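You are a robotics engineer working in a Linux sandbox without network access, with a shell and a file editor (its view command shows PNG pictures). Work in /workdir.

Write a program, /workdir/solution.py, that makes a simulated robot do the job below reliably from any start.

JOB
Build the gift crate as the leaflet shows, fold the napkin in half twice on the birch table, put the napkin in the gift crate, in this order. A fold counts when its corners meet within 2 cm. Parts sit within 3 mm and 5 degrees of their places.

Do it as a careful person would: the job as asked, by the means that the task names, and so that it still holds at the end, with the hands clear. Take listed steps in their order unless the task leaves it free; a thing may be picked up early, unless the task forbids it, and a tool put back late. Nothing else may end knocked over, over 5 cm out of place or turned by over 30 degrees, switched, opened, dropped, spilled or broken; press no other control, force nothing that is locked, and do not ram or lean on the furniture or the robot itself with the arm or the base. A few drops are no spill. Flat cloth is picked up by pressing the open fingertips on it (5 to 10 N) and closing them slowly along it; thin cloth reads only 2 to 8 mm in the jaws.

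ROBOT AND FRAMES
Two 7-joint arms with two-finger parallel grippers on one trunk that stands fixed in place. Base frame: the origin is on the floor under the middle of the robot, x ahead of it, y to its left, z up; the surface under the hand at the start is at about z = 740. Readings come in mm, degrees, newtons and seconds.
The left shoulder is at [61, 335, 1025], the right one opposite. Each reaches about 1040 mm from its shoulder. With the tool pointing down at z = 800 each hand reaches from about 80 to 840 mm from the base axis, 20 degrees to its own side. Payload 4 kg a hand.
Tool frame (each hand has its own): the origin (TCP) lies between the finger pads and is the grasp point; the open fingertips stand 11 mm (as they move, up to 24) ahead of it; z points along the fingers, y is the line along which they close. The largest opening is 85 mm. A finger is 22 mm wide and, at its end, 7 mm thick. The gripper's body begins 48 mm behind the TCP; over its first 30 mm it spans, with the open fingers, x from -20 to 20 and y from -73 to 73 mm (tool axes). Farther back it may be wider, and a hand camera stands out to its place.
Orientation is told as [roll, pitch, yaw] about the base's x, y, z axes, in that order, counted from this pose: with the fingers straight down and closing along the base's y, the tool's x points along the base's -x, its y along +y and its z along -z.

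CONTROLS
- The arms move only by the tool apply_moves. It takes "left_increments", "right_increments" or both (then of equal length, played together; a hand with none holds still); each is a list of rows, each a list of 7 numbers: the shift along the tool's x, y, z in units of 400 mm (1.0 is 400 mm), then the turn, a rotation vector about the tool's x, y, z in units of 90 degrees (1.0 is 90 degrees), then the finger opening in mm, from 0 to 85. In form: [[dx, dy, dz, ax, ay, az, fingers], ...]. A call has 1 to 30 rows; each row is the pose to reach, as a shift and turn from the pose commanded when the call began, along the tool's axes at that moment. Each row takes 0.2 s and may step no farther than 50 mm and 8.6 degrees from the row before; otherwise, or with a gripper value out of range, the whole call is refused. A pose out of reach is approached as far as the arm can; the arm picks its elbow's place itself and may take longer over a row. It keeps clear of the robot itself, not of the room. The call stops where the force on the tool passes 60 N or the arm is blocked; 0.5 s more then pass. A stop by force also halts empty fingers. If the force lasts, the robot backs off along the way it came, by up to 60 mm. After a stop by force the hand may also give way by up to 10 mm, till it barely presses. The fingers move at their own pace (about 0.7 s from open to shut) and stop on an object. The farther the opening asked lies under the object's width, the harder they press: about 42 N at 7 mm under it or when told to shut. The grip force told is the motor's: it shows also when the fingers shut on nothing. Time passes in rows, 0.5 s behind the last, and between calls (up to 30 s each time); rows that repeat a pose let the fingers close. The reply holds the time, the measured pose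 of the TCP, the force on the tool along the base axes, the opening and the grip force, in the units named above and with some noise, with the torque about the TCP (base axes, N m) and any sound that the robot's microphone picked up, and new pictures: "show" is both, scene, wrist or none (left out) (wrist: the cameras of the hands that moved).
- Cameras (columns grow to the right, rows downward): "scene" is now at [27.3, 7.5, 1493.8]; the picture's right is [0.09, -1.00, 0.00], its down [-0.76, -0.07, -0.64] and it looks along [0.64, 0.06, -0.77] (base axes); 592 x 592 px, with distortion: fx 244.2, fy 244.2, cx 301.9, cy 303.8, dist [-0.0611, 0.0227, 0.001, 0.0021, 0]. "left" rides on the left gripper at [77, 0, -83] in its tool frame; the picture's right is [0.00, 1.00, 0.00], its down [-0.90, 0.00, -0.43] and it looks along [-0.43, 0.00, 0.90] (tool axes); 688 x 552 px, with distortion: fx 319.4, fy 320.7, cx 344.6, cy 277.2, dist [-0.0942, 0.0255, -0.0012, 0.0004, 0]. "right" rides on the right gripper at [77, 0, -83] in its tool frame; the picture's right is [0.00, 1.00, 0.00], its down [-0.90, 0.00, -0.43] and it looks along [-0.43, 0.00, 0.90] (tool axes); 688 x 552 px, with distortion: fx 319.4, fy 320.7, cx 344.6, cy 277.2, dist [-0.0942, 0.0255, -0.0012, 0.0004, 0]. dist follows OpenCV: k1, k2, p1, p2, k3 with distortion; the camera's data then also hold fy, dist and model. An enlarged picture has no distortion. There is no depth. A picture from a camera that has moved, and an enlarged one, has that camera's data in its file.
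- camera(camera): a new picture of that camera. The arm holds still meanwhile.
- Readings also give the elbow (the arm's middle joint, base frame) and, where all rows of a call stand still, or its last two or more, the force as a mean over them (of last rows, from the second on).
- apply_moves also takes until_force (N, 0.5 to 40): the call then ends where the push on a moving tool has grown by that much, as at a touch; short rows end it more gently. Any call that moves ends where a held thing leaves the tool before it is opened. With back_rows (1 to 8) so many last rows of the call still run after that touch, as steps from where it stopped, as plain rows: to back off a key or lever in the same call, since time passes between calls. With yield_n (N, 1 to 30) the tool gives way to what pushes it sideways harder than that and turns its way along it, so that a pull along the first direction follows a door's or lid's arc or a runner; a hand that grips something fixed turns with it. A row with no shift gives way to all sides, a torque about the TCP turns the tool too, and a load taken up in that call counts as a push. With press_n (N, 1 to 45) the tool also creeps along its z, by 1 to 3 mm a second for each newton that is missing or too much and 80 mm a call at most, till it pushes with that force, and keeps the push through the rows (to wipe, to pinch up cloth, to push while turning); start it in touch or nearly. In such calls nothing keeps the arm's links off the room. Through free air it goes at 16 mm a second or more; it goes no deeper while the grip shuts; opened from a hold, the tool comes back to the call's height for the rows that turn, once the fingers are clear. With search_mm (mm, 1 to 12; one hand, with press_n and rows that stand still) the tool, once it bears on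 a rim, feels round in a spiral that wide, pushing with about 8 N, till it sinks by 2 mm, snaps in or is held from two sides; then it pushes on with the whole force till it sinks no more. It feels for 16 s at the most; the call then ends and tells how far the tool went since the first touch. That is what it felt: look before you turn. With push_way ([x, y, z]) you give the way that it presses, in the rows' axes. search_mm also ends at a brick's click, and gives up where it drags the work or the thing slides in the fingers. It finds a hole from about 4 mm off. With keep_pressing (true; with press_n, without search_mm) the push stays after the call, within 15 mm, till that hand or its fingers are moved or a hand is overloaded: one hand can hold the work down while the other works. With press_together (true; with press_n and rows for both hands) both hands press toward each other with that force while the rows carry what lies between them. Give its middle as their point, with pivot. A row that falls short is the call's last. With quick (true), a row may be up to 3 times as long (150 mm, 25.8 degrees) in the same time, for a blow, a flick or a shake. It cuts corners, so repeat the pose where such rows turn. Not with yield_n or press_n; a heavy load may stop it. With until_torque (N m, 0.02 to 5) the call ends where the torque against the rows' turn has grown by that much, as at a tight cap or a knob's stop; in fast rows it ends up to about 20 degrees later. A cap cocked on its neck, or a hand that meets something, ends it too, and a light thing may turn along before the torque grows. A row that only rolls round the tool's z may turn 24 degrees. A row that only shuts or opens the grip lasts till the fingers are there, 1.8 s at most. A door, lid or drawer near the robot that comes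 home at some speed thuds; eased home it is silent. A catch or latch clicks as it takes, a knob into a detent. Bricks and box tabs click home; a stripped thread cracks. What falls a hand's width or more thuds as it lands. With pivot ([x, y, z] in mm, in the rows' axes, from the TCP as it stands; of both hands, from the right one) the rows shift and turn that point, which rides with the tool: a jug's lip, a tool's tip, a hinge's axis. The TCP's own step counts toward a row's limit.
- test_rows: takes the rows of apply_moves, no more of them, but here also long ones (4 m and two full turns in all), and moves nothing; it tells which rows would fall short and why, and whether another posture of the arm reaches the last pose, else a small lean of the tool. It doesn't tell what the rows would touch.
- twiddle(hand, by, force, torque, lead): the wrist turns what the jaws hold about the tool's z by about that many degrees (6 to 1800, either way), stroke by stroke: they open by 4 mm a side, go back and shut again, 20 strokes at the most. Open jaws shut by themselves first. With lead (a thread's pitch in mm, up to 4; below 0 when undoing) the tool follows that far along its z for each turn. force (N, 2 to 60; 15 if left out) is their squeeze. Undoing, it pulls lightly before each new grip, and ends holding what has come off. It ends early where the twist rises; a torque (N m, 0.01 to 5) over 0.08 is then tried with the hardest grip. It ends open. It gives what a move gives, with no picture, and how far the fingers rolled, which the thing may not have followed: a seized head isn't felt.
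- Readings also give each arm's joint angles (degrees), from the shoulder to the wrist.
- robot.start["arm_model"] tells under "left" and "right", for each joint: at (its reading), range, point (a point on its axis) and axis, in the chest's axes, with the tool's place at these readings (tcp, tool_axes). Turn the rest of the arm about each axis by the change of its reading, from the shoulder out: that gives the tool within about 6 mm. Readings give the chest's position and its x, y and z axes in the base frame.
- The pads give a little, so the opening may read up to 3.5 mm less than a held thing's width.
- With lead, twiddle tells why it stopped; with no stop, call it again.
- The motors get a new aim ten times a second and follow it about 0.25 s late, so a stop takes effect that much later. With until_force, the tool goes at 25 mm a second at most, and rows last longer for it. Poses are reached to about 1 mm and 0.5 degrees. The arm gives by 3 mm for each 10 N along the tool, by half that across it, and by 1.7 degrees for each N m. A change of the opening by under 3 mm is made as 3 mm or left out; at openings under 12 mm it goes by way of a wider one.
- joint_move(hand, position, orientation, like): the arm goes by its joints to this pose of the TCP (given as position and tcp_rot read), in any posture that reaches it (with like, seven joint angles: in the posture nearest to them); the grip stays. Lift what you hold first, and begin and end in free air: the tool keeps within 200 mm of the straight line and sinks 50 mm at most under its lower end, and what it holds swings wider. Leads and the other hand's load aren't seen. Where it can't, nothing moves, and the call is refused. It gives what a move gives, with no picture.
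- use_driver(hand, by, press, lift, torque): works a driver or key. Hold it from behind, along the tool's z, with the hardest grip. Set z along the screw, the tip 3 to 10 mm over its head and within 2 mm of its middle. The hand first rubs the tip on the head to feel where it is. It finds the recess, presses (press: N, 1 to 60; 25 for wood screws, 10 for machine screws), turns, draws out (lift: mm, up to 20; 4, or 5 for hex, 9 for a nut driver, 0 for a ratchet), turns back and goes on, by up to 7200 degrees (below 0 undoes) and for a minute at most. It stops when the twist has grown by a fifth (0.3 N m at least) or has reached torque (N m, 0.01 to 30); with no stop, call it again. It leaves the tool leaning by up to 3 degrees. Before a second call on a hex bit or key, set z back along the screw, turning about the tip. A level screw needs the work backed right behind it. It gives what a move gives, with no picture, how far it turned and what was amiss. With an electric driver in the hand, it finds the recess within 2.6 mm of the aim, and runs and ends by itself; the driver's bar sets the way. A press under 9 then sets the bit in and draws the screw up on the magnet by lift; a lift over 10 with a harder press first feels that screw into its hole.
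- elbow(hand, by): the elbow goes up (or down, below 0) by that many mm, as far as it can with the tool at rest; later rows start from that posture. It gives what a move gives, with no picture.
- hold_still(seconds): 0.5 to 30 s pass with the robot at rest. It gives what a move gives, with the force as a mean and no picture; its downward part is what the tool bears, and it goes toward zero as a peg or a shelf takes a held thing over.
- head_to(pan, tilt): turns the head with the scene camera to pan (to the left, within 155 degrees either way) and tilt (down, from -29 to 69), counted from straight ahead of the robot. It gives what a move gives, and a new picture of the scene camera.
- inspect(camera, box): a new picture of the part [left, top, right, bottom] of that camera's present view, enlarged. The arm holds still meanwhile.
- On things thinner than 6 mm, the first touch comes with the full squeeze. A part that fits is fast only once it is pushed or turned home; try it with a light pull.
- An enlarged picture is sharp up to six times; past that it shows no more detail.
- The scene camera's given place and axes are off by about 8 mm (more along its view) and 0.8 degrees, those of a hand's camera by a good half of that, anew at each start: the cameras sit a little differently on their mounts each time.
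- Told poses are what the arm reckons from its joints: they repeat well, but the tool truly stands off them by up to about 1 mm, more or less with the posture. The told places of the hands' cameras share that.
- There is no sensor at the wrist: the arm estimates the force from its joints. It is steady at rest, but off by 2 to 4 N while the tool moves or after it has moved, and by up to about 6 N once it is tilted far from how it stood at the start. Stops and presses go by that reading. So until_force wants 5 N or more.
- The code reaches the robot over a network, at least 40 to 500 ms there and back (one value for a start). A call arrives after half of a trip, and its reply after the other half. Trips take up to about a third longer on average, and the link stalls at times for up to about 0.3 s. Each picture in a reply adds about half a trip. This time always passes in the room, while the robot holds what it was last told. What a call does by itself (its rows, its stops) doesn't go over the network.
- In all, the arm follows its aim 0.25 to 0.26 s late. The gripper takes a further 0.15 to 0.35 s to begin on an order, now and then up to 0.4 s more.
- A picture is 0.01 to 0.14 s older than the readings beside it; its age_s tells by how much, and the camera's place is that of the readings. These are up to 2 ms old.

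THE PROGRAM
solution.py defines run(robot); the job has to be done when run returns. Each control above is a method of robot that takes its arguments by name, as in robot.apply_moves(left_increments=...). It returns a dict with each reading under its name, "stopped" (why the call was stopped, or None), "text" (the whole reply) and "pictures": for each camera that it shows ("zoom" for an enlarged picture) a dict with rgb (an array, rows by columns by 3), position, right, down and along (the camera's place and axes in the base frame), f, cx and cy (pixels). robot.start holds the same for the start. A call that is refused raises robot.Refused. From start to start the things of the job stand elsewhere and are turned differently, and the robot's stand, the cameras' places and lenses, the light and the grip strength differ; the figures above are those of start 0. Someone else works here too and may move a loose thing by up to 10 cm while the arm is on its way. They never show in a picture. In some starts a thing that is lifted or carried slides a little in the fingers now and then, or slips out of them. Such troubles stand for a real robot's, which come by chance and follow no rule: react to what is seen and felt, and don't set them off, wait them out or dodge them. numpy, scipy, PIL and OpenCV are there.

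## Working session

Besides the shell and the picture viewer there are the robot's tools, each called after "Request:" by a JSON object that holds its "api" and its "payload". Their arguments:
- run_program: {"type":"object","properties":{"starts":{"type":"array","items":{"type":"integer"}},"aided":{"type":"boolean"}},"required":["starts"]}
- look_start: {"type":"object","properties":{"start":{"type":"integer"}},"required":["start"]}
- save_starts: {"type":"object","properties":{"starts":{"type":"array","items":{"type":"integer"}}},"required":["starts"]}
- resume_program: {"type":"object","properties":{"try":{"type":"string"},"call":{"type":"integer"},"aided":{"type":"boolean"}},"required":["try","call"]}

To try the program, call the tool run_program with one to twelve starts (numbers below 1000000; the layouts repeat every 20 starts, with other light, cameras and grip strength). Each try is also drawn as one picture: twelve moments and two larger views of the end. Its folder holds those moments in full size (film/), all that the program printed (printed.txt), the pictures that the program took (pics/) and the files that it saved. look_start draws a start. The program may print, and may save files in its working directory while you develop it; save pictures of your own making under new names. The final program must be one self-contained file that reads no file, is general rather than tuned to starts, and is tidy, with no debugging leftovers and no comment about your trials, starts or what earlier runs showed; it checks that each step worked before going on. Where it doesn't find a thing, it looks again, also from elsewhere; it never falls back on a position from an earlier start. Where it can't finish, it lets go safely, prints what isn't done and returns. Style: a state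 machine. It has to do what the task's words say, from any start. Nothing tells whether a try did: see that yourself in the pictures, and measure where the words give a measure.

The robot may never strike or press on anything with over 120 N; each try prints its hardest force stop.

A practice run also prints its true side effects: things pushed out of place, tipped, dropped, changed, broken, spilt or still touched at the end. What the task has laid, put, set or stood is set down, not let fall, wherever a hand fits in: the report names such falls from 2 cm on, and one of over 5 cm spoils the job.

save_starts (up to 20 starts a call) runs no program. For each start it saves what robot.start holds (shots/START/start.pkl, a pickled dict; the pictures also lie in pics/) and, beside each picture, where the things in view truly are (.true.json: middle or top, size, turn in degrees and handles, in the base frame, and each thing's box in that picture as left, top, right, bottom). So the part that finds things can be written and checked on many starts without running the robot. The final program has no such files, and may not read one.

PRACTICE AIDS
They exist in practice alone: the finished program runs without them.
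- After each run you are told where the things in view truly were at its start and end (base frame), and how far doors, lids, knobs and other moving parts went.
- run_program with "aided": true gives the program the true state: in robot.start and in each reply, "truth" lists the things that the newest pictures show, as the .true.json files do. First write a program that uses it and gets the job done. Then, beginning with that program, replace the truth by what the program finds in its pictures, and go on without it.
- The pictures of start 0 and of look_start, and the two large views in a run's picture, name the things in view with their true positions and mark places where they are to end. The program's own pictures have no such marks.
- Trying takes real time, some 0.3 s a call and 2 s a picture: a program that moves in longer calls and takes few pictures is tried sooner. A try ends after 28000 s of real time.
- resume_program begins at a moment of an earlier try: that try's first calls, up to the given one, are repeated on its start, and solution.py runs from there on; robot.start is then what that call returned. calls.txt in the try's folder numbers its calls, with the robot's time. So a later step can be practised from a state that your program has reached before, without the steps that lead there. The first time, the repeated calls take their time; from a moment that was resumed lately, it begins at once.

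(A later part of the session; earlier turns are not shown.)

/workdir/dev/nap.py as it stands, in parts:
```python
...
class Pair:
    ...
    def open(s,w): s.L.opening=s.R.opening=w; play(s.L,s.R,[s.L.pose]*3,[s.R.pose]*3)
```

```bash
cd /workdir; bash dev/cs 122 hang
```

```text
232  {QUARTER_INSET: 43, Q_BACK: 76} [INTERRUPTED the arm fell short t=292.5 right p=[ 731.6 -472.6  977.9] ] [INTERRUPTED the arm fell short t=293.7 right p=[ 730.5 -472.5  984.4] ] [INTERRUPTED the arm fell short t=295.0 right p=[ 729.8 -472.2  989.6] ] [INTERRUPTED the arm fell short t=296.1 right p=[ 728.7 -472.1  994.4] ] [INTERRUPTED the arm fell short t=297.2 right p=[ 727.9 -472.   999.1] ] [INTERRUPTED the arm fell short t=298.3 right p=[ 726.6 -471.8 1003.4] ] [INTERRUPTED the arm fell short t=299.5 right p=[ 726.2 -471.7 1008.2] ] [INTERRUPTED the arm fell short t=300.6 right p=[ 724.9 -471.2 1012.9] ] [INTERRUPTED the arm fell short t=301.6 right p=[ 724.4 -471.1 1016.1] ] [TROUBLE recover keeps failing]
233  {QUARTER_INSET: 34, Q_BACK: 76}
    H3.2(3,0,1 -5,3,0)  F -1,0,1|7,0,3|-3,-4,17  p -1,0,1|7,1,2|-1,-1,7 =10
    Q4.0 -1,1,1|7,2,2|-1,-1,7 [han -10,10,9|13,12,4|16,15,17  =28]  E -10,15,-2|4,4,1|-4,4,6 =18
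234  {QUARTER_INSET: 43, Q_BACK: 92} [INTERRUPTED stopped in row 5 (right hand): the held thing left the too] [TROUBLE choose_slat keeps failing]
235  {QUARTER_INSET: 43, Q_BACK: 76}
    H3.5(2,2,1 -2,5,0)  F 3,-2,1|7,5,1|-2,1,15  p 3,-3,0|7,5,0|-1,2,7 =11
    Q8.3 3,-2,0|7,5,0|-5,3,7 [han 2,4,6|18,7,5|23,3,21  =31]  E 0,3,2|0,3,3|-18,6,6 =20
236  {QUARTER_INSET: 34, Q_BACK: 76} [TROUBLE the half is untidy]
237  {QUARTER_INSET: 43, Q_BACK: 92}
    H3.6(1,0,1 3,1,3)  F 2,0,1|-1,1,2|-18,2,20  p 2,0,1|-1,2,1|-12,1,5 =15
    Q4.4 2,0,1|-2,2,1|-18,3,5 [han 0,2,2|15,3,8|26,4,26  =37]  E 1,1,1|-1,-4,2|-18,0,6 =20
238  {QUARTER_INSET: 43, Q_BACK: 76}
    H6.8(2,1,0 -3,2,0)
    H6.8(2,1,0 -6,2,0)
    H4.8(2,0,1 -6,2,0)  F 0,0,1|9,-1,4|-1,-3,13  p 0,0,1|9,0,2|-1,-1,5 =10
    Q8.4 -1,0,1|8,0,2|-3,-1,6 [han 3,14,10|15,7,6|24,18,30  =42]  E -1,6,0|2,-2,3|-15,4,5 =18
239  {QUARTER_INSET: 34, Q_BACK: 76}
    H3.6(3,1,0 -5,4,0)  F 1,-1,1|10,3,2|1,-1,13  p 1,-2,0|9,4,1|2,0,6 =10
    Q4.4 1,-1,1|7,4,2|-5,1,6 [han 5,19,10|26,34,14|26,38,26  =53]  E -2,10,1|-6,19,0|-14,20,2 =24
240  {QUARTER_INSET: 43, Q_BACK: 92} [INTERRUPTED the arm fell short t=279.4 right p=[ 747.  -382.2  976.4] ] [INTERRUPTED the arm fell short t=280.6 right p=[ 746.  -382.6  981.9] ] [INTERRUPTED the arm fell short t=282.0 right p=[ 745.5 -382.5  988.2] ] [INTERRUPTED the arm fell short t=283.4 right p=[ 744.2 -382.2  993.4] ] [INTERRUPTED the arm fell short t=284.6 right p=[ 743.  -382.5  998. ] ] [INTERRUPTED the arm fell short t=285.8 right p=[ 742.2 -382.5 1003.3] ] [INTERRUPTED the arm fell short t=286.9 right p=[ 741.3 -382.6 1007.6] ] [INTERRUPTED the arm fell short t=288.1 right p=[ 740.  -382.6 1011.9] ] [INTERRUPTED the arm fell short t=289.2 right p=[ 739.6 -381.6 1016.8] ] [TROUBLE recover keeps failing]
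241  {QUARTER_INSET: 43, Q_BACK: 76} [INTERRUPTED stopped in row 1 (right hand): the held thing left the too] [INTERRUPTED stopped in row 1 (right hand): the held thing left the too] [TROUBLE choose_slat keeps failing]
242  {QUARTER_INSET: 34, Q_BACK: 76}
    H4.5(1,7,1 -4,0,1)  F 3,2,1|12,2,2|1,0,14  p 3,1,1|11,2,2|1,2,6 =11
    Q3.8 3,1,1|9,2,2|0,2,7 [han -2,3,2|17,-1,-1|21,2,13  =26]  E 0,4,1|8,-7,4|-3,-5,8 =13
243  {QUARTER_INSET: 43, Q_BACK: 92}
    H3.6(2,10,1 -8,4,0)  F 6,1,1|14,-17,14|2,-26,15  p 6,2,1|18,-15,5|1,-29,12 =33
    Q8.4 7,2,1|18,-16,4|-3,-28,12 [han 9,10,3|25,4,7|41,-14,26  =51]  E 1,10,0|1,-2,4|-15,-16,4 =30
```

```bash
cd /workdir; cat src/b_slats.py; for s in 232 240; do echo == $s; grep -n "" runs/122_start$s/log.txt | tail -32 | head -18 | cut -c1-250; done
```

```text
# ---------------------------------------------------------------- seeing slats

SLAT_LENGTH, SLAT_WIDTH, SLAT_HEIGHT = 235.0, 14.0, 9.0
HOLE_RADIUS, HOLE_SPAN = 3.8, 208.0
BOARD_HEIGHT = 8.0
SPOKES = np.array([heading(angle)[:2] for angle in np.arange(0, 360, 12)])


class Slat:
    """A slat, given by the middles of its two holes on the upper face."""

    def __init__(self, colour, holes):
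        self.colour, self.holes = colour, np.array(holes, float)
        self.middle = self.holes.mean(0)
        self.along = unit(self.holes[1] - self.holes[0])

    def axes(self, up=UP):
        """Columns: along the slat, across it, and out of its upper face."""
        across = unit(np.cross(up, self.along))
        return np.column_stack([self.along, across, np.cross(self.along, across)])

    def points(self, along, across=0.0, above=0.0):
        return self.middle + np.stack(np.broadcast_arrays(along, across, above), -1) @ self.axes().T

    def reversed(self):
        return Slat(self.colour, self.holes[::-1])

    def gap_to(self, points):
        """Level distance from points to the slat's outline."""
        offset = np.asarray(points)[..., :2] - self.middle[:2]
        along = unit(self.along[:2])
        return np.hypot(np.maximum(abs(offset @ along) - SLAT_LENGTH / 2, 0),
                        np.maximum(abs(offset @ [-along[1], along[0]]) - SLAT_WIDTH / 2, 0))


def paint(view, points, colour):
    """How surely (0 to 1) the points show a slat's colour."""
    red, blue = view.tints(points)
    if colour == "purple":
        sure = ramp(blue, 0.15, 0.3) * ramp(red, -0.02, 0.08)
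    else:
        sure = ramp(red, 0.34, 0.43) * ramp(blue, -0.18, -0.3)
    return sure * view.shows(points)


def silhouettes(view, slats):
    """The pixels that these slats cover, with a margin."""
    mask = np.zeros((view.height, view.width), np.float32)
    box = np.array(list(itertools.product((-SLAT_LENGTH / 2 - 3, SLAT_LENGTH / 2 + 3),
                                          (-SLAT_WIDTH / 2 - 3, SLAT_WIDTH / 2 + 3), (-SLAT_HEIGHT, 0))))
    for slat in slats:
        for shares in np.linspace([-1, -0.75], [0.75, 1], 8):
            piece = slat.points(np.where(box[:, 0] < 0, *shares) * abs(box[:, 0]), box[:, 1], box[:, 2])
            cv2.fillConvexPoly(mask, cv2.convexHull(np.round(view.project(piece)).astype(np.int32)), 1)
    return mask


def find_slats(view, grid, built=(), colours=("purple", "orange")):
    """Rough poses of the loose slats, taken to lie at the grid's level: bars of their colour and size."""
    found = []
    for colour in colours:
        known = silhouettes(view, [slat for slat in built if slat.colour == colour])
        mask = paint(view, grid.points, colour) * (1 - sample(known, view.project(grid.points)))
        points, weights = grid.points[mask > 0.5][:, :2], mask[mask > 0.5] * grid.step ** 2
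        while len(points) >= 50:
            fill, middle, along = best_bar(points, weights)
            if fill < 0.55:
                break
            across = np.array([-along[1], along[0]])
            lengthwise, sideways = (points - middle) @ along, (points - middle) @ across
            inside = (abs(lengthwise) < SLAT_LENGTH / 2 + 25) & (abs(sideways) < SLAT_WIDTH / 2 + 5)
            ends = np.percentile(lengthwise[inside], [5.5, 94.5])
            if ends[1] - ends[0] > 0.65 * HOLE_SPAN:
                line = np.polyfit(lengthwise[inside], sideways[inside], 1)
                found.append(Slat(colour, [at_height(middle + along * end + across * np.polyval(line, end), grid.z)
                                           for end in ends]))
            points, weights = points[~inside], weights[~inside]
    return found


def best_bar(points, weights):
    """The place of a slat-sized bar that covers most of the points: share filled, middle, direction."""
    best = (0.0, None, None)
    box = (int(SLAT_LENGTH / 5), int(SLAT_WIDTH / 2))
    for yaw in np.arange(0, 180, 2.0):
        axes = np.array([heading(yaw)[:2] / 5, heading(yaw + 90)[:2] / 2])
        local = points @ axes.T
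        low = local.min(0) - 2
        cells = np.round(local - low).astype(int)
        shape = cells.max(0) + 3
        counts = np.bincount(cells[:, 0] * shape[1] + cells[:, 1], weights, shape[0] * shape[1]).reshape(shape)
        fill = cv2.blur(counts, box[::-1], borderType=cv2.BORDER_CONSTANT) / 10
        if fill.max() > best[0]:
            cell = np.unravel_index(np.argmax(fill), fill.shape)
            best = (float(fill.max()), np.linalg.solve(axes, cell + low), heading(yaw)[:2])
    return best


def see_hole(view, colour, guess, reach, normal=UP):
    """Pixel of the middle of a slat's hole that lies within reach (mm) of a guess, or None."""
    if not view.shows(guess, 8):
        return None
    first = unit(np.cross(normal, [0.3, 1.0, 0.0]))
    second = np.cross(normal, first)
    spokes = SPOKES @ np.array([first, second])
    shift = np.zeros(2)
    for span, step in ((np.ceil(reach / view.mm_per_pixel(guess)), 1.0), (1.5, 0.25)):
        fits = view.outline_fit(guess + HOLE_RADIUS * spokes, np.cross(normal, spokes),
                                shift + square_of_shifts(span, step), 0.15)
        shift = shift - span + peak(fits) * step
    pixel = view.project(guess) + shift
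    ray = view.ray(pixel)
    middle = view.position + ray * ((guess - view.position) @ normal) / (ray @ normal)
    painted = paint(view, middle + (HOLE_RADIUS + 2) * spokes, colour).mean()
    return pixel if fits.max() > 0.17 and painted > 0.65 else None


def calibrate(views, slats):
    """The camera's mount error and the holes' true places, from the same holes seen from several poses."""
    guesses = np.array([hole for slat in slats for hole in slat.holes])
    colours = [slat.colour for slat in slats for _ in slat.holes]
    mount, places = np.zeros(6), guesses.copy()
    for reach in (12, 4):
        seen = [(v, h, see_hole(view, colours[h], places[h], reach))
                for v, view in enumerate(views) for h in range(len(places))]
        seen = [entry for entry in seen if entry[2] is not None]
        in_view, of_hole, pixels = (np.array(column) for column in zip(*seen))

        def errors(values):
            holes = values[6:].reshape(-1, 3)
            missed = np.zeros_like(pixels)
            for v, view in enumerate(views):
                view.set_mount(values[:6])
                missed[in_view == v] = view.project(holes[of_hole[in_view == v]]) - pixels[in_view == v]
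            spans = np.linalg.norm(holes[::2] - holes[1::2], axis=1) - HOLE_SPAN
            return np.concatenate([missed.ravel(), spans, values[:6] / [8, 8, 8, 1, 1, 1],
                                   (holes - guesses).ravel() / 60])

        fit = optimize.least_squares(errors, np.concatenate([mount, places.ravel()]), loss="cauchy",
                                     f_scale=reach / 6, max_nfev=40)
        mount, places = fit.x[:6], fit.x[6:].reshape(-1, 3)
        missed = np.linalg.norm(errors(fit.x)[:pixels.size].reshape(-1, 2), axis=1)
    good = np.bincount(of_hole[missed < 1.5], minlength=len(places)) >= 3
    return mount, places[good]


def measure_slat(sightings):
    """A slat's exact pose from (view, rough pose in that view) pairs, or None."""
    first = sightings[0][1]
    seen = []
    for view, slat in sightings:
        for end, guess in enumerate(slat.holes if slat.along @ first.along > 0 else slat.holes[::-1]):
            pixel = see_hole(view, slat.colour, guess, 8)
            if pixel is not None:
                seen.append((view, end, pixel))
    if len(seen) < 3:
        return None

    def errors(values):
        holes = values.reshape(2, 3)
        return np.concatenate([view.project(holes[end]) - pixel for view, end, pixel in seen]
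                              + [[3 * (dist(*holes) - HOLE_SPAN), (holes[0, 2] - holes[1, 2]) / 15]])

    fit = optimize.least_squares(errors, first.holes.ravel())
    return Slat(first.colour, fit.x.reshape(2, 3)) if abs(fit.fun[:-1]).max() < 2.5 else None


def centre_line(view, pose, colour):
    """Points in the tool's frame on the held slat's upper face: its apparent width tells how far off it is."""
    position, axes = pose
    camera = (view.position - position) @ axes
    across = np.arange(-18, 18, 0.1)
    centres = []
    for station in (*np.arange(-105, -54, 4.0), *np.arange(22, 99, 5.0)):
        scan = np.stack(np.broadcast_arrays(station + np.linspace(-2, 2, 5)[:, None], across, 17.0), -1)
        scan = position + scan @ axes.T
        runs, _ = ndimage.label(paint(view, scan, colour).mean(0) > 0.5)
        run = np.flatnonzero(runs == runs[len(runs) // 2])
        half = int(22 * view.mm_per_pixel(scan[2, len(runs) // 2]))
        if not runs[len(runs) // 2] or run[0] < half or run[-1] >= len(runs) - half or len(run) < 70:
            continue
        colours, edges = view.colours(scan).mean(0), []
        for k in run[[0, -1]]:
            window = colours[k - half:k + half + 1]
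            slope = np.maximum(np.gradient(window @ (window[-1] - window[0])), 0)
            edges.append(np.average(across[k - half:k + half + 1], weights=slope ** 3 + 1e-9))
        centres.append(camera + ([station, np.mean(edges), 17.0] - camera) * SLAT_WIDTH / (edges[1] - edges[0]))
    centres = np.reshape(centres, (-1, 3))
    near = centres[centres[:, 0] > 0]
    return centres[abs(centres[:, 1] - np.median(near[:, 1])) < 1.0] if len(near) else near


def see_held_slat(view, pose, expected):
    """The held slat in the tool's frame, and whether its hole by the camera showed. None if it is not seen."""
    position, axes = pose
    centres = centre_line(view, pose, expected.colour)
    if len(centres) < 8:
        return None
    x, y, z = centres.T
    aside, down = (stats.theilslopes(v, x, method="joint") for v in (y, z))
    tilt = np.sign(down.slope) * max(0.0, abs(down.slope) - 0.015)
    along = unit([1.0, aside.slope, tilt])
    root = np.array([0.0, aside.intercept, down.intercept + (down.slope - tilt) * 70])
    face = axes @ Slat(expected.colour, [root, root + along]).axes(-UP)
    guesses = position + (root + along * np.arange(40.0, 104.0)[:, None]) @ axes.T
    rims = [view.outline_fit(guess + HOLE_RADIUS * SPOKES @ face.T[:2], SPOKES @ [face[:, 1], -face[:, 0]],
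                             np.zeros(2), 0.15) for guess in guesses]
    guess = guesses[np.argmax(rims)]
    pixel = see_hole(view, expected.colour, guess, 2, face[:, 2])
    if pixel is None:
        near = root + along * expected.holes[1, 0]
    else:
        ray = view.ray(pixel)
        hole = view.position + ray * ((guess - view.position) @ face[:, 2]) / (ray @ face[:, 2])
        near = root + along * (((hole - position) @ axes - root) @ along)
    return Slat(expected.colour, [near - along * HOLE_SPAN, near]), pixel is not None
== 232
128:held [-17.64  -1.61  18.13] [100.     0.24   0.2 ] True
129:crate [ 475.05 -200.77  750.24] 2.95 [0.57 0.59]
130:- thread_slat
131:hover [-0.36 -0.43  0.4 ] [0.08 0.29 0.19]
132:thread [ 0.34 -0.23 11.  ] 22.0 t=280.4 right p=[487.7 -97.8 815.4] rot=[0.1, 0.0, -177.1] F=[-0.7, -1.0, -1.5] w=13.9 q=[50, 43, 34, 97, -30, 50, 0] stop=None
133:held [-17.5   -0.76  16.84] [100.     0.07   0.  ] True
134:in hole 0.6344136595726013
135:- seat_slat
136:seat [0.1  0.7  0.02] t=282.2 right p=[487.8 -97.1 803.1] rot=[0.1, 0.2, -177.0] F=[-1.3, -0.8, 2.6] w=13.9 q=[49, 44, 33, 98, -31, 48, 1] stop=None
137:- check_slat
138:crate [ 475.35 -201.57  750.24] 2.95 [0.34 0.21 0.4  0.62]
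139:== 7 of 10 slats are in place 286.9
140:- choose_slat
141:- inspect_slat
142:INTERRUPTED the arm fell short t=292.5 right p=[ 731.6 -472.6  977.9] rot=[0.1, 0.0, -74.8] F=[-0.5, -0.2, -2.2] w=80.1 q=[-12, 68, 11, 3, -11, 110, 118] stop=None
143:- recover
144:INTERRUPTED the arm fell short t=293.7 right p=[ 730.5 -472.5  984.4] rot=[0.2, -0.1, -74.7] F=[0.5, 0.0, -2.3] w=80.1 q=[-12, 67, 12, 2, -11, 110, 118] stop=None
145:- recover
== 240
128:held [-17.72  -1.01  17.24] [100.     0.01   0.  ] True
129:crate [454.14 -52.59 750.92] -11.67 [0.54 0.56]
130:- thread_slat
131:hover [-0.22 -0.39  0.64] [-0.1   0.02 -0.06]
132:thread [ 0.48 -0.19 10.24] 22.0 t=266.5 right p=[492.8  44.5 814.4] rot=[0.0, 0.0, 168.4] F=[-0.4, 1.2, -1.0] w=14.1 q=[62, 54, 43, 78, -38, 63, -26] stop=None
133:held [-18.19  -1.02  16.79] [100.     0.03   0.  ] True
134:in hole 0.6452434062957764
135:- seat_slat
136:seat [-0.8   0.3   0.39] t=268.1 right p=[492.   44.8 804.1] rot=[-0.1, -0.1, 168.4] F=[-0.6, 0.1, 2.6] w=14.1 q=[62, 54, 42, 78, -38, 62, -26] stop=None
137:- check_slat
138:crate [454.34 -52.99 750.92] -11.67 [0.38 0.2  0.27 0.6 ]
139:== 7 of 10 slats are in place 272.1
140:- choose_slat
141:- inspect_slat
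142:INTERRUPTED the arm fell short t=279.4 right p=[ 747.  -382.2  976.4] rot=[0.3, -0.3, -71.0] F=[-0.2, 0.6, -1.8] w=80.4 q=[-4, 68, 17, 2, -17, 109, 114] stop=None
143:- recover
144:INTERRUPTED the arm fell short t=280.6 right p=[ 746.  -382.6  981.9] rot=[0.4, -0.3, -71.0] F=[0.5, 1.2, -1.9] w=80.1 q=[-4, 68, 17, 2, -17, 110, 114] stop=None
145:- recover
```

```bash
cd /workdir; echo == 241; cat runs/122_start241/log.txt | grep -v "^crate \|^- \|^hover\|^grip\|^down" | cut -c1-200 | head -70; echo == 234;  sed -n '/9 of 10/,$p' runs/122_start234/log.txt | cut -c1-220 | head -60
```

```text
== 241
VAR 1 {'QUARTER_INSET': 43, 'Q_BACK': 76}
mount [ 0.86 -0.41  7.96 -0.03 -0.37 -0.17] 18 757.1014487500319 stand [ 573.  -169.5  740. ] 0.8625708887304052 [ 0.04 -0.07]
find crate [399.23 -20.57 751.1 ] 16.5 0.3379776238396013
slat purple [ 389.08 -424.7   756.98  390.   -216.69  757.29] cost 0.09873341938334662 hold [-18.    0.   16.9] [1. 0. 0.]
held [-15.94  -1.01  20.61] [100.     0.19   0.  ] True
thread [-0.4  -0.36 37.89] 49.0 t=85.7 right p=[494.3  24.4 818.6] rot=[0.2, 0.0, -73.3] F=[-0.3, 0.4, 1.9] w=14.1 q=[29, 49, -20, 79, 18, 55, 55] stop=None
held [-16.33  -0.91  19.33] [100.     0.43   0.  ] True
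in hole 0.6800176501274109
seat [ 0.   -0.1  -1.63] t=89.8 right p=[494.3  24.3 777.8] rot=[0.2, 0.1, -73.3] F=[-0.1, 0.2, 1.2] w=14.1 q=[29, 52, -18, 80, 19, 50, 54] stop=None
== 1 of 10 slats are in place 96.4
slat purple [ 424.56 -426.53  757.33  425.55 -218.52  756.99] cost 0.09864092770887936 hold [-18.    0.   16.9] [1. 0. 0.]
held [-17.38  -1.    18.62] [100.     0.27   0.  ] True
INTERRUPTED stopped in row 1 (right hand): the held thing left the tool; the commanded pose is now the measured one t=124.7 right p=[296.1 -33.9 833.6] rot=[0.1, -0.1, -73.4] F=[0.7, -0.6, 1.1] w=0.0 
slat purple [ 353.6  -422.15  756.97  354.48 -214.14  756.52] cost 0.09878892577145763 hold [-18.    0.   16.9] [1. 0. 0.]
held [-18.61  -1.31  18.23] [100.    0.7   0. ] True
thread [-0.02 -0.46 38.27] 49.0 t=172.0 right p=[295.1 -33.  816.6] rot=[-0.2, -0.1, -73.3] F=[0.6, -0.4, 0.5] w=14.1 q=[40, 31, -15, 117, 14, 34, 42] stop=None
held [-17.83  -1.17  17.76] [100.     0.38   0.  ] True
in hole 0.6181174516677856
seat [0.1  0.1  8.84] t=176.0 right p=[295.2 -32.9 786.7] rot=[-0.1, -0.5, -73.3] F=[-0.5, 0.1, 1.8] w=14.1 q=[42, 35, -13, 118, 16, 29, 40] stop=stopped in row 11 (right hand): the force on the tool 
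seat [0.1  0.2  8.74] t=177.6 right p=[295.2 -32.8 786.6] rot=[-0.1, -0.4, -73.3] F=[0.7, 0.8, 1.3] w=14.1 q=[42, 35, -13, 118, 16, 29, 40] stop=stopped in row 3 (right hand): the force on the tool ch
seat [0.   0.1  8.74] t=179.1 right p=[295.1 -32.9 786.6] rot=[-0.1, -0.4, -73.3] F=[0.5, 0.8, 1.3] w=14.1 q=[42, 35, -13, 118, 16, 29, 40] stop=stopped in row 3 (right hand): the force on the tool ch
does not sit
slat purple [ 318.13 -426.49  757.1   319.21 -218.49  757.09] cost 0.09850651601604113 hold [-18.    0.   16.9] [1. 0. 0.]
held [-17.64  -0.55  19.91] [100.     0.14   0.  ] True
thread [ 0.03 -0.01 38.09] 49.0 t=238.0 right p=[294.9 -33.5 818.1] rot=[0.3, -0.1, -73.7] F=[-1.5, 0.2, 0.4] w=14.1 q=[46, 30, -7, 118, 7, 33, 48] stop=None
held [-17.09  -0.82  19.48] [100.     0.27   0.  ] True
in hole 0.6650351881980896
seat [-0.6   0.5  16.02] t=241.5 right p=[294.3 -33.  795.6] rot=[0.3, 0.0, -73.6] F=[-1.0, -0.8, 1.1] w=14.1 q=[47, 33, -7, 119, 8, 29, 47] stop=stopped in row 9 (right hand): the force on the tool c
seat [-0.4   0.5  16.02] t=243.0 right p=[294.5 -33.  795.6] rot=[0.3, 0.0, -73.6] F=[-1.7, -1.0, 0.8] w=14.1 q=[47, 33, -7, 119, 8, 29, 47] stop=stopped in row 3 (right hand): the force on the tool c
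seat [-0.4   0.6  16.02] t=244.4 right p=[294.5 -32.9 795.6] rot=[0.3, 0.0, -73.6] F=[-1.2, -1.2, 0.7] w=14.1 q=[47, 33, -7, 119, 8, 29, 47] stop=stopped in row 3 (right hand): the force on the tool c
does not sit
slat purple [ 327.04 -149.29  778.82  270.48   50.86  777.02] cost 0.17889096805309976 hold [-18.    0.   16.9] [1. 0. 0.]
held [-19.15  -0.98  18.57] [100.     0.09   0.  ] True
thread [ 0.31  0.51 37.33] 49.0 t=316.7 right p=[293.9 -31.1 816. ] rot=[0.0, 0.1, -74.2] F=[0.1, 1.3, 1.2] w=14.1 q=[45, 30, -9, 117, 8, 33, 46] stop=None
held [-19.17  -1.19  17.53] [100.     0.34   0.  ] True
in hole 0.7252772450447083
seat [ 0.1  -0.6  17.07] t=320.3 right p=[294.  -31.7 794.7] rot=[0.0, -0.3, -74.3] F=[-0.1, 0.4, 0.5] w=14.1 q=[46, 33, -8, 118, 9, 30, 45] stop=stopped in row 9 (right hand): the force on the tool c
seat [ 0.   -0.5  17.37] t=321.8 right p=[293.9 -31.6 795. ] rot=[0.1, 0.0, -74.3] F=[0.0, 0.1, 0.2] w=14.1 q=[46, 33, -8, 118, 9, 29, 45] stop=stopped in row 2 (right hand): the force on the tool cha
seat [ 0.   -0.5  17.07] t=323.2 right p=[293.9 -31.6 794.7] rot=[0.1, -0.1, -74.3] F=[-0.1, -0.3, 0.3] w=14.1 q=[46, 33, -8, 118, 9, 29, 45] stop=stopped in row 3 (right hand): the force on the tool 
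does not sit
slat purple [ 325.36 -149.49  778.75  269.26   50.8   779.17] cost 0.1782268387751543 hold [-18.    0.   16.9] [1. 0. 0.]
held [-18.67  -1.21  20.47] [100.    0.1   0. ] True
thread [-0.09 -0.16 37.23] 49.0 t=394.8 right p=[292.9 -31.6 817.8] rot=[0.2, 0.0, -74.5] F=[-0.9, 0.0, 1.5] w=14.1 q=[45, 30, -9, 117, 9, 33, 45] stop=None
held [-18.53  -1.26  19.81] [100.     0.13   0.  ] True
in hole 0.6606934666633606
seat [-0.2   0.3  15.49] t=398.4 right p=[292.7 -31.3 795.4] rot=[0.2, 0.2, -74.3] F=[-1.1, 2.2, 0.8] w=14.1 q=[45, 33, -9, 118, 10, 29, 44] stop=stopped in row 9 (right hand): the force on the tool c
seat [-0.2   0.4  15.49] t=399.9 right p=[292.7 -31.2 795.4] rot=[0.2, 0.2, -74.3] F=[-1.2, 1.1, 0.9] w=14.1 q=[45, 33, -9, 118, 10, 29, 44] stop=stopped in row 3 (right hand): the force on the tool c
seat [-0.2   0.4  15.49] t=401.2 right p=[292.7 -31.2 795.4] rot=[0.2, 0.2, -74.3] F=[-1.0, 0.8, 0.3] w=14.1 q=[45, 33, -9, 118, 10, 29, 44] stop=stopped in row 2 (right hand): the force on the tool c
does not sit
slat purple [ 324.67 -148.29  779.05  269.33   52.21  776.63] cost 0.17714591766679008 hold [-18.    0.   16.9] [1. 0. 0.]
held [-20.26  -0.32  17.84] [100.    0.3   0. ] True
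thread [ 0.25 -0.02 37.36] 49.0 t=465.2 right p=[291.4 -30.2 815.3] rot=[-0.1, -0.2, -74.5] F=[0.2, -1.4, 2.4] w=14.1 q=[44, 31, -11, 117, 10, 33, 43] stop=None
held [-19.51  -0.82  16.99] [100.     0.19   0.  ] True
in hole 0.6622591614723206
seat [-0.1   0.4  17.21] t=468.6 right p=[291.3 -29.8 794.3] rot=[0.0, -0.4, -74.4] F=[0.5, -0.2, 3.5] w=14.1 q=[45, 33, -10, 118, 11, 30, 42] stop=stopped in row 8 (right hand): the force on the tool
seat [ 0.    0.2  17.61] t=470.2 right p=[291.4 -30.  794.7] rot=[0.0, -0.1, -74.4] F=[0.0, 0.8, 2.3] w=14.1 q=[45, 33, -10, 118, 11, 30, 42] stop=stopped in row 3 (right hand): the force on the tool 
seat [ 0.1   0.1  17.51] t=471.5 right p=[291.5 -30.1 794.6] rot=[0.0, -0.1, -74.4] F=[0.2, 0.5, 2.3] w=14.1 q=[45, 33, -10, 118, 11, 30, 42] stop=stopped in row 2 (right hand): the force on the tool 
does not sit
slat purple [ 323.3  -148.3   779.65  268.26   52.28  776.75] cost 0.17673005038078785 hold [-18.    0.   16.9] [1. 0. 0.]
held [-19.14  -1.11  17.76] [100.     0.24   0.  ] True
thread [-0.19  0.25 37.44] 49.0 t=540.0 right p=[290.5 -30.2 815.3] rot=[-0.4, -0.2, -74.5] F=[0.5, 0.9, -0.2] w=14.1 q=[44, 31, -12, 117, 11, 34, 43] stop=None
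held [-19.11  -1.18  17.42] [100.     0.27   0.  ] True
in hole 0.5793815851211548
seat [-0.3  -0.1  16.98] t=543.5 right p=[290.2 -30.3 794.5] rot=[-0.3, -0.6, -74.4] F=[1.3, 0.3, 1.8] w=14.1 q=[45, 34, -10, 118, 12, 30, 42] stop=stopped in row 8 (right hand): the force on the tool
seat [ 0.   -0.3  16.88] t=545.1 right p=[290.5 -30.5 794.4] rot=[-0.2, -0.5, -74.6] F=[1.3, -0.8, 0.6] w=14.1 q=[45, 33, -10, 118, 12, 30, 41] stop=stopped in row 3 (right hand): the force on the too
seat [ 0.   -0.1  16.88] t=546.5 right p=[290.5 -30.3 794.4] rot=[-0.1, -0.5, -74.6] F=[-0.3, -1.5, 1.4] w=14.1 q=[45, 33, -10, 118, 12, 30, 41] stop=stopped in row 3 (right hand): the force on the to
does not sit
slat purple [ 321.24 -148.5   779.23  267.61   52.46  781.51] cost 0.17471402317585955 hold [-18.    0.   16.9] [1. 0. 0.]
INTERRUPTED stopped in row 1 (right hand): the held thing left the tool; the commanded pose is now the measured one t=606.6 right p=[289.2 -31.2 829.6] rot=[-0.1, 0.5, -75.2] F=[-0.1, -0.2, 0.2] w=0.0
TROUBLE choose_slat keeps failing
== 234
== 9 of 10 slats are in place 449.7
- choose_slat
- inspect_slat
not measured [array([[ 466.27, -282.39,  754.9 ],
       [ 436.7 , -107.45,  754.9 ]]), array([[ 465.61, -284.28,  754.9 ],
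       [ 436.33, -109.  ,  754.9 ]])]
- survey
crate [ 501.23 -185.78  750.9 ] 9.18 [0.66 0.47 0.3  0.44]
- choose_slat
- inspect_slat
not measured [array([[ 464.42, -282.44,  754.9 ],
       [ 435.38, -108.17,  754.9 ]]), array([[ 465.56, -283.19,  754.9 ],
       [ 436.35, -108.93,  754.9 ]])]
- survey
crate [ 501.23 -185.78  750.9 ] 9.18 [0.66 0.46 0.31 0.37]
- choose_slat
- inspect_slat
not measured [array([[ 466.01, -282.91,  754.9 ],
       [ 436.56, -108.11,  754.9 ]]), array([[ 465.33, -282.45,  754.9 ],
       [ 436.08, -108.43,  754.9 ]])]
- survey
crate [ 501.23 -185.78  750.9 ] 9.18 [0.66 0.48 0.35 0.39]
- choose_slat
- inspect_slat
not measured [array([[ 464.78, -282.35,  754.9 ],
       [ 435.73, -108.13,  754.9 ]]), array([[ 465.29, -282.2 ,  754.9 ],
       [ 436.25, -108.11,  754.9 ]])]
- survey
crate [ 501.03 -185.88  750.9 ] 9.21 [0.68 0.46 0.27 0.37]
- choose_slat
- inspect_slat
not measured [array([[ 465.86, -282.25,  754.9 ],
       [ 436.59, -108.49,  754.9 ]]), array([[ 465.33, -282.68,  754.9 ],
       [ 436.1 , -107.58,  754.9 ]])]
- survey
crate [ 501.03 -185.88  750.9 ] 9.21 [0.66 0.46 0.27 0.51]
- choose_slat
- inspect_slat
not measured [array([[ 464.4 , -282.36,  754.9 ],
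       [ 435.33, -108.07,  754.9 ]]), array([[ 465.02, -282.45,  754.9 ],
       [ 436.09, -108.58,  754.9 ]])]
- survey
crate [ 501.03 -185.88  750.9 ] 9.21 [0.64 0.46 0.28 0.48]
- choose_slat
- inspect_slat
not measured [array([[ 466.05, -282.5 ,  754.9 ],
       [ 436.65, -108.46,  754.9 ]]), array([[ 465.33, -281.31,  754.9 ],
       [ 436.27, -107.86,  754.9 ]])]
- survey
crate [ 501.03 -185.98  750.9 ] 9.18 [0.68 0.47 0.18 0.5 ]
- choose_slat
- inspect_slat
not measured [array([[ 464.76, -282.64,  754.9 ],
       [ 435.63, -107.87,  754.9 ]]), array([[ 464.93, -281.02,  754.9 ],
       [ 435.93, -107.93,  754.9 ]])]
- survey
crate [ 501.03 -185.98  750.9 ] 9.18 [0.6  0.47 0.36 0.41]
TROUBLE choose_slat keeps failing
```

```bash
cd /workdir; ls runs | sed 's/_.*//' | sort -n | uniq -c | tr '\n' ' '; echo; for f in runs/*/log.txt; do grep -n -B1 "INTERRUPTED.*\(held thing\|left the\)" $f | awk -v f=${f:5:13} '/INTERRUPTED/{match($0,/t=[0-9.]+/); t=substr($0,RSTART,RLENGTH); match($0,/p=\[[^]]*\]/); print f, "|", substr(prev,1,40), "|", substr($0,index($0,"INTERRUPTED")+12,38), t, substr($0,RSTART,RLENGTH)} {prev=$0}'; done; sed -n '/INTERRUPTED/,+12p' runs/122_start234/log.txt | cut -c1-200; grep -B12 -m1 INTERRUPTED runs/122_start234/log.txt | cut -c1-200
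```

```text
      1 002       1 003       1 004       1 005       3 006       6 007       1 008       5 009       1 010       8 011       6 012       1 013       1 014       1 015       1 016       1 017       1 018       1 019       1 020       1 021       1 022       1 023       1 024       1 025       1 026       1 027       6 028       4 029       1 030       4 031       1 032       1 033       1 034       1 035       1 036       1 037       1 038       1 039       1 040       1 041       1 042       1 043       1 044       1 045       1 046       1 047       1 048       1 049       1 050       1 051       1 052       8 053       1 054       1 055       1 056       1 057       1 058       1 059       8 060       6 061       1 062       1 063       1 064       1 065       1 066       1 067       1 068       1 069       1 070       1 071       1 072       1 073       1 074       1 075       1 076       1 077       1 078       1 079       6 080       1 081       1 082       8 083      12 084       1 085       1 086       1 087       1 088       1 089       1 090       1 091       1 092      12 093       1 094      12 095      12 096      12 097       1 098       1 099       1 100       1 101       1 102       1 103       1 104       1 105       1 106      12 107       1 108       1 109       1 110      12 111      12 112      12 113       1 114       1 115       1 116       1 117       1 118       1 119       1 120       1 121      12 122 
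010_start0/lo | 144-- aim_slat | stopped in row 15 (right hand): the he t=278.4 p=[ 482.5 -263.4  851.8]
012_start66/l | 67-grip t=168.2 right p=[ 496.2 -452.8   | stopped in row 3 (right hand): the hel t=169.5 p=[ 495.9 -452.7  799.3]
012_start66/l | 78-- aim_slat | stopped in row 6 (right hand): the hel t=193.9 p=[ 473.9 -388.1  852.9]
029_start101/ | 22-pinch [6.8, 2.5] T[[309, 500, 749], [ | stopped in row 4 (left hand): the held  
029_start105/ | 22-pinch [6.0, 0.0] T[[352, 311, 752], [ | the napkin has left the fingers  
031_start105/ | 21-pinch [4.0, 0.0] T[[349, 332, 741], [ | the napkin has left the fingers  
053_start126/ | 28-pinch [0.0, 0.0] T[[423, 433, 741], [ | the napkin has left the fingers  
053_start137/ | 40-pinch [1.6, 5.2] T[[272, 461, 741], [ | stopped in row 4 (right hand): the hel  
084_start107/ | 234-- lay_half | stopped in row 5 (right hand): the hel t=548.4 p=[396.8 115.4 805.2]
084_start123/ | 34-- thread_slat | stopped in row 5 (right hand): the hel t=110.5 p=[ 295.3 -123.9  852.3]
113_start220/ | 142-- thread_slat | stopped in row 1 (right hand): the hel t=314.6 p=[492.6  45.1 834.5]
113_start223/ | 70-- aim_slat | stopped in row 3 (right hand): the hel t=211.2 p=[ 491.3 -392.1  853.7]
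113_start223/ | 81-- aim_slat | stopped in row 6 (right hand): the hel t=243.2 p=[ 470.6 -329.   853.3]
113_start226/ | 249-carried [187. 230. 924.  90. 290.] [ | stopped in row 9 (right hand): the hel t=830.9 p=[463.9  84.8 768.6]
122_start234/ | 35-- thread_slat | stopped in row 5 (right hand): the hel t=123.8 p=[ 415.3 -181.9  853.9]
122_start241/ | 35-- thread_slat | stopped in row 1 (right hand): the hel t=124.7 p=[296.1 -33.9 833.6]
122_start241/ | 190-- aim_slat | stopped in row 1 (right hand): the hel t=606.6 p=[289.2 -31.2 829.6]
INTERRUPTED stopped in row 5 (right hand): the held thing left the tool; the commanded pose is now the measured one t=123.8 right p=[ 415.3 -181.9  853.9] rot=[0.3, 0.1, -80.5] F=[-1.8, 0.0, 1.2] w=0.
- recover
- survey
crate [ 500.73 -185.48  750.9 ] 9.45 [0.5  0.55 0.54 0.39]
- choose_slat
- inspect_slat
slat purple [ 453.5  -572.    756.64  453.87 -364.02  758.07] cost 0.09949946300663343 hold [-18.    0.   16.9] [1. 0. 0.]
- take_slat
down [ 453.72 -450.13  774.38] t=153.8 right p=[ 453.3 -450.2  775.1] rot=[0.0, 0.4, -90.3] F=[-0.7, 0.4, -0.1] w=26.4 q=[-28, 39, -15, 112, 18, 31, 90] stop=None
grip t=155.8 right p=[ 453.4 -450.2  775.3] rot=[0.0, 0.4, -89.8] F=[-1.0, 0.2, -0.3] w=13.9 q=[-28, 39, -15, 112, 18, 31, 91] stop=None
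- aim_slat
held [-17.29  -1.37  19.27] [100.    -0.32   0.  ] True
crate [ 500.63 -185.68  750.9 ] 9.45 [0.51 0.61]
crate [ 500.63 -185.68  750.9 ] 9.45 [0.48 0.54 0.45 0.42]
== 1 of 10 slats are in place 101.8
- choose_slat
- inspect_slat
slat purple [ 524.68 -576.02  756.84  524.73 -368.01  756.77] cost 0.09992744383502697 hold [-18.    0.   16.9] [1. 0. 0.]
- take_slat
down [ 524.71 -454.01  773.7 ] t=115.0 right p=[ 525.4 -453.8  773.6] rot=[-0.1, -0.1, -89.9] F=[-0.6, 0.0, 1.6] w=26.4 q=[-25, 45, -16, 98, 18, 40, 90] stop=None
grip t=117.1 right p=[ 525.2 -453.9  773.8] rot=[0.5, -0.2, -89.9] F=[0.5, -0.1, 1.2] w=13.9 q=[-25, 44, -16, 99, 18, 39, 89] stop=None
- aim_slat
held [-17.11  -1.15  16.92] [100.    -0.11   0.  ] True
crate [ 500.53 -185.68  750.9 ] 9.37 [0.51 0.62]
- thread_slat
INTERRUPTED stopped in row 5 (right hand): the held thing left the tool; the commanded pose is now the measured one t=123.8 right p=[ 415.3 -181.9  853.9] rot=[0.3, 0.1, -80.5] F=[-1.8, 0.0, 1.2] w=0.
```

```bash
cd /workdir; sed -n '/cast/,$p' runs/122_start236/log.txt | cut -c1-220; sed -n '/pinch_middle/,$p' runs/122_start243/log.txt | cut -c1-220 | head -30
```

```text
cast [ 0.03 -0.07]
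pegs [ 0.2  -2.92  8.87 -0.29  0.51  0.32 -0.19 -0.11  0.22  0.05]
mount L [ 0.2  -2.92  8.87 -0.29  0.51  0.32] 0.4187891506390713
edges 204.0 540.9853407379233 255.98534073792325
- draw_out
tray [639.26 323.8  756.42] -3.0 0.7764370185988292 cloth [ 3.79 -4.58  6.  ] 2.6922763654826376 23517.0
snatch 1.9
- spread_near
survey 59029 14 (4, 4) [377. 288. 742.] -2 278 230 T[[324, 386, 741], [228, 167, 741], [539, 220, 744], [551, 358, 741]] d03=229 d12=315 all=375
hands gap 63.243921489936795
dragged [array([238., 398., 743.]), array([239., 115., 741.])]
- spread_far
survey 76214 47 (7, 8) [346. 266. 742.] 6 279 285 T[[253, 389, 741], [218, 95, 741], [520, 198, 744], [497, 410, 741]] d03=245 d12=319 all=421
hands gap 22.33634582710802
dragged [array([522., 398., 741.]), array([521., 116., 742.])]
- pinch_middle
survey 89086 63 (8, 8) [388. 253. 742.] 0 303 302 T[[272, 399, 741], [221, 106, 741], [536, 102, 742], [539, 417, 741]] d03=268 d12=315 all=445
MARK flat 534.7
hem [ 1. -0.  0.] -0.05184173583984375 0.09943151473999023
hem [0. 1. 0.] 0.08121395111083984 -0.0008931159973144531
pinch at [[379.8, 395.6], [374.8, 119.7]]
hands gap 62.04164200003315
still 0 0
pinch [1.9, 1.1] T[[280, 404, 741], [235, 103, 741], [523, 99, 742], [523, 419, 741]] d03=243 d12=288 all=428
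- pinch_middle
survey 83898 57 (8, 8) [389. 253. 742.] 0 287 302 T[[279, 405, 741], [233, 103, 741], [529, 103, 742], [523, 419, 741]] d03=244 d12=296 all=429
MARK flat 584.0
- spread_near
survey 83939 58 (8, 8) [389. 253. 742.] 0 287 303 T[[279, 405, 741], [233, 103, 741], [529, 103, 742], [523, 419, 741]] d03=244 d12=296 all=429
hands gap 110.8770305081633
dragged [array([238., 398., 743.]), array([240., 116., 741.])]
- spread_far
survey 91142 64 (8, 8) [376. 256. 742.] 2 305 305 T[[223, 417, 741], [218, 97, 741], [527, 105, 742], [524, 423, 741]] d03=301 d12=309 all=447
hands gap 116.7604711909153
dragged [array([522., 398., 741.]), array([522., 115., 742.])]
- pinch_middle
survey 91991 64 (8, 8) [385. 255. 742.] 0 307 305 T[[223, 418, 743], [220, 102, 741], [536, 101, 742], [535, 421, 741]] d03=312 d12=316 all=448
MARK flat 656.5
hem [1.   0.01 0.  ] -0.04154205322265625 0.08324527740478516
hem [-0.01  1.    0.  ] 0.09838628768920898 0.007206439971923828
pinch at [[376.1, 397.3], [372.7, 118.8]]
hands gap 64.44227354777891
still 0 0
pinch [1.9, 1.5] T[[238, 422, 742], [232, 101, 741], [521, 101, 742], [518, 421, 741]] d03=280 d12=289 all=429
- lay_half
carried [375. 259. 926.  89. 290.] [1.9, 0.7] T[[408, 423, 792], [245, 231, 741], [512, 241, 742], [349, 425, 785]] d03=59 d12=267 all=267
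carried [189. 230. 925.  90. 290.] [1.9, 0.7] T[[201, 395, 789], [241, 215, 741], [393, 359, 742], [162, 373, 780]] d03=46 d12=209 all=235
carried [466. 230. 746.  90. 290.] [1.9, 0.7] 
FOLDED 1
- pinch_half
survey 30238 0 (0, 2) [345. 336. 743.] 42 232 174 T[[352, 468, 741], [243, 232, 745], [433, 351, 741], [326, 399, 751]] d03=74 d12=224 all=260
MARK half 716.1
TROUBLE the half is untidy
- pinch_middle
survey 89183 63 (8, 8) [389. 299. 742.] 1 301 301 T[[258, 450, 741], [225, 148, 741], [540, 151, 746], [535, 467, 741]] d03=278 d12=315 all=445
MARK flat 563.1
hem [1.   0.01 0.  ] -0.021199703216552734 0.12149763107299805
hem [-0.01  1.    0.  ] 0.1009988784790039 0.011866569519042969
pinch at [[379.5, 439.7], [378.5, 164.2]]
hands gap 61.41667680435677
still 0 0
pinch [2.0, 2.0] T[[237, 463, 741], [243, 143, 741], [534, 150, 744], [520, 469, 741]] d03=283 d12=291 all=431
- lay_half
carried [379. 303. 926.  90. 289.] [2.0, 2.0] T[[383, 469, 781], [362, 154, 778], [386, 152, 781], [383, 463, 781]] d03=6 d12=24 all=317
carried [187. 230. 925.  90. 289.] [2.0, 2.0] T[[189, 396, 782], [177, 80, 782], [197, 79, 785], [193, 389, 780]] d03=8 d12=20 all=317
carried [464. 230. 746.  90. 289.] [1.6, 2.0] 
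FOLDED 1
- pinch_half
survey 43937 32 (4, 8) [402. 229. 743.] -3 149 304 T[[327, 397, 742], [320, 77, 741], [328, 73, 741], [325, 387, 741]] d03=10 d12=9 all=324
MARK half 627.1
top length 70.56970430263941
top length 63.31177154622775
hem [0.04 1.   0.  ] 0.11108732223510742 0.01499176025390625
ends [array([394.95, 387.78, 742.95]), array([376.45,  75.2 , 742.95])] recess 2.6
still 0 0
plough 3.6 [378.4 100.1 740.8] T[[324, 393, 742], [334, 74, 744], [343, 78, 741], [325, 386, 741]] d03=7 d12=10 all=319
- lay_quarter
over 3.2 T[[324, 393, 742], [350, 327, 760], [355, 334, 759], [325, 387, 741]] d03=6 d12=9 all=73
QUARTER T[[324, 393, 742], [342, 401, 755], [351, 389, 756], [325, 387, 741]] d03=6 d12=15 all=31
- smooth_quarter
survey 19807 2 (1, 2) [404. 311. 745.] -7 141 140 T[[324, 393, 742], [342, 401, 755], [351, 389, 756], [325, 387, 741]] d03=6 d12=15 all=31
patted 1 T[[323, 393, 742], [340, 405, 746], [354, 388, 753], [325, 387, 741]] d03=6 d12=23 all=33
- pinch_quarter
```

```bash
cd /workdir; python3 - <<'E'
import json,glob,re,numpy as np
for s in range(20):
    T=json.load(open(glob.glob(f'shots/{s}/pics/*scene.true.json')[0]))
    T=T if isinstance(T,list) else T.get('things',T)
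    S=[t for t in T if 'slat' in t['name'] and 'board' not in t['name']]
    print(s,sorted((round(t['centre'][0]),round(t['centre'][1])) for t in S)[::len(S)-1],end=' | ')
print()
X=[]
for f in glob.glob('runs/*/log.txt'):
    for l in open(f):
        m=re.match(r'slat \w+ \[(.*?)\]',l)
        if m:
            h=np.array(m.group(1).split(),float)
            if len(h)==6: X.append((round((h[0]+h[3])/2),round((h[1]+h[4])/2),f[5:17]))
X.sort(); print(X[-25:]); print(X[:15]); X.sort(key=lambda x:x[1]); print(X[:6],X[-12:])
E
ls -la dev/off.py; cat dev/off.py; cat dev/mark
```

```text
0 [(298, -368), (780, -375)] | 1 [(218, -189), (636, -317)] | 2 [(248, -318), (673, -325)] | 3 [(248, -418), (685, -449)] | 4 [(248, -418), (673, -349)] | 5 [(240, -425), (696, -446)] | 6 [(224, -502), (700, -472)] | 7 [(248, -468), (698, -494)] | 8 [(237, -272), (707, -320)] | 9 [(292, -474), (743, -466)] | 10 [(248, -468), (664, -395)] | 11 [(293, -409), (708, -471)] | 12 [(287, -407), (762, -470)] | 13 [(298, -445), (626, -350)] | 14 [(348, -468), (733, -479)] | 15 [(302, -312), (655, -403)] | 16 [(248, -468), (643, -469)] | 17 [(252, -412), (571, -413)] | 18 [(347, -391), (668, -468)] | 19 [(298, -368), (739, -352)] | 
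[(675, -350, '011_start44/'), (683, -452, '113_start223'), (684, -449, '122_start243'), (687, -449, '084_start123'), (693, -446, '084_start105'), (695, -445, '084_start105'), (698, -446, '113_start225'), (699, -492, '084_start107'), (699, -473, '012_start66/'), (700, -495, '113_start227'), (700, -473, '011_start46/'), (700, -472, '113_start226'), (706, -322, '011_start48/'), (706, -322, '012_start48/'), (707, -470, '084_start111'), (707, -322, '113_start228'), (709, -471, '113_start231'), (732, -479, '084_start114'), (733, -479, '122_start234'), (740, -350, '012_start79/'), (741, -352, '122_start239'), (742, -467, '084_start109'), (742, -466, '113_start229'), (759, -471, '084_start132'), (780, -376, '010_start0/l')]
[(216, -189, '113_start221'), (217, -190, '011_start41/'), (217, -189, '084_start121'), (223, -503, '012_start66/'), (223, -503, '012_start66/'), (223, -503, '012_start66/'), (223, -502, '012_start66/'), (223, -502, '113_start226'), (223, -502, '113_start226'), (223, -502, '113_start226'), (224, -503, '011_start46/'), (224, -503, '011_start46/'), (224, -503, '011_start46/'), (236, -273, '012_start48/'), (237, -272, '113_start228')]
[(542, -530, '113_start227'), (542, -527, '084_start107'), (366, -517, '113_start231'), (364, -516, '084_start111'), (223, -503, '012_start66/'), (223, -503, '012_start66/')] [(482, -312, '010_start0/l'), (311, -294, '113_start228'), (236, -273, '012_start48/'), (237, -272, '113_start228'), (217, -190, '011_start41/'), (216, -189, '113_start221'), (217, -189, '084_start121'), (297, -49, '122_start241'), (299, -49, '122_start241'), (294, -48, '122_start241'), (296, -48, '122_start241'), (297, -48, '122_start241')]
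-rw-r--r-- 1 agent agent 2938 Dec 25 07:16 dev/off.py
import json,glob,os,pickle,sys,time
import numpy as np
from PIL import Image
def loadpic(png):
    d=json.load(open(png[:-4]+'.json')); d['rgb']=np.array(Image.open(png).convert('RGB')); return d
def pics(run,kind='*'): return sorted(glob.glob(f'runs/{run}/pics/*_{kind}.png'))
def truth(s): return json.load(open(f'shots/{s%20}/pics/000_scene.true.json'))['things']
for f in sorted(glob.glob('src/*.py')): exec(compile(open(f).read(),f,'exec'))
np.set_printoptions(precision=2,suppress=True,linewidth=200)
def save(name,img):
    img=np.asarray(img)
    if img.dtype!=np.uint8: img=np.clip(img,0,255).astype(np.uint8)
    Image.fromarray(img).save(name)
def tile(ims,cols):
    h=max(i.shape[0] for i in ims); w=max(i.shape[1] for i in ims); rows=(len(ims)+cols-1)//cols
    W=np.zeros((rows*h,cols*w,3),np.uint8)
    for k,i in enumerate(ims):
        if i.ndim==2: i=np.dstack([i]*3)
        W[(k//cols)*h:(k//cols)*h+i.shape[0],(k%cols)*w:(k%cols)*w+i.shape[1]]=np.clip(i,0,255)
    return W
import re
def run_mount(run):
    for l in open(f'runs/{run}/log.txt'):
        if l.startswith('mount'): return np.array(re.findall(r'-?\d+\.?\d*',l[l.index('['):l.index(']')]),float)
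def run_start(run): return int(run.split('start')[1])
def runs_of(*n): return [os.path.basename(d) for k in n for d in sorted(glob.glob(f'runs/{k:03d}_start*'))]
def tslat(t):
    c=np.array(t['centre'])+UP*4.8; return Slat(t['name'].split()[0],[c+heading(t['yaw'])*104*e for e in (-1,1)])
def tcrate(s):
    c=[t for t in truth(s) if t['name']=='gift crate' and 'centre' in t][0]; return Crate(at_height(c['centre'],751),c['yaw']+90)
def tstand(s):
    l=[t for t in truth(s) if t['name']=='crate leaflet'][0]; a=l['yaw']+90
    return Stand(at_height(np.array(l['centre'])-heading(a)*93-heading(a+90)*210,740),a)
def tool_of(v):
    told=np.column_stack([v.picture[k] for k in ("right","down","along")])
    a=np.radians(25.5); C=np.array([[0,1,0],[-np.cos(a),0,-np.sin(a)],[-np.sin(a),0,np.cos(a)]]).T
    axes=told@C.T; return np.array(v.picture['position'])-axes@[77,0,-83],axes
def held_pics(run):
    m=run_mount(run); P=pics(run,'right'); cast=colour_cast(View(loadpic(P[2]),m),tstand(run_start(run))); out=[]
    for p in P:
        z=json.load(open(p[:-4]+'.json'))['position'][2]
        if 885<z<945:
            v=View(loadpic(p),m,cast); pos,ax=tool_of(v); v.name=p
            for c in ('purple','orange'):
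                if paint(v,pos+np.array([[x,y,17] for x in (30,50,70) for y in (-5,5)])@ax.T,c).mean()>0.8: out.append((v,(pos,ax),c))
    return out
def logvec(run,key):
    for l in open(f'runs/{run}/log.txt'):
        if l.startswith(key): return np.array(re.findall(r'-?\d+\.?\d*',l[l.index('['):l.index(']')]),float)
def lviews(run,kind='left'): 
    out=[]
    for p in pics(run,kind):
        v=View(loadpic(p),logvec(run,'mount L'),logvec(run,'cast')); v.name=p; out.append(v)
    return out
def up(img): return img[::-1,::-1]
cd /workdir; for d in runs/$(printf %03d $1)_*; do echo -n "$d: "; grep MARK $d/log.txt | while read a n t; do echo -n "$n=$(awk -v t=$t '$2+0<=t+0.051 {c=$1} END {print c}' $d/calls.txt) "; done; echo; done
```

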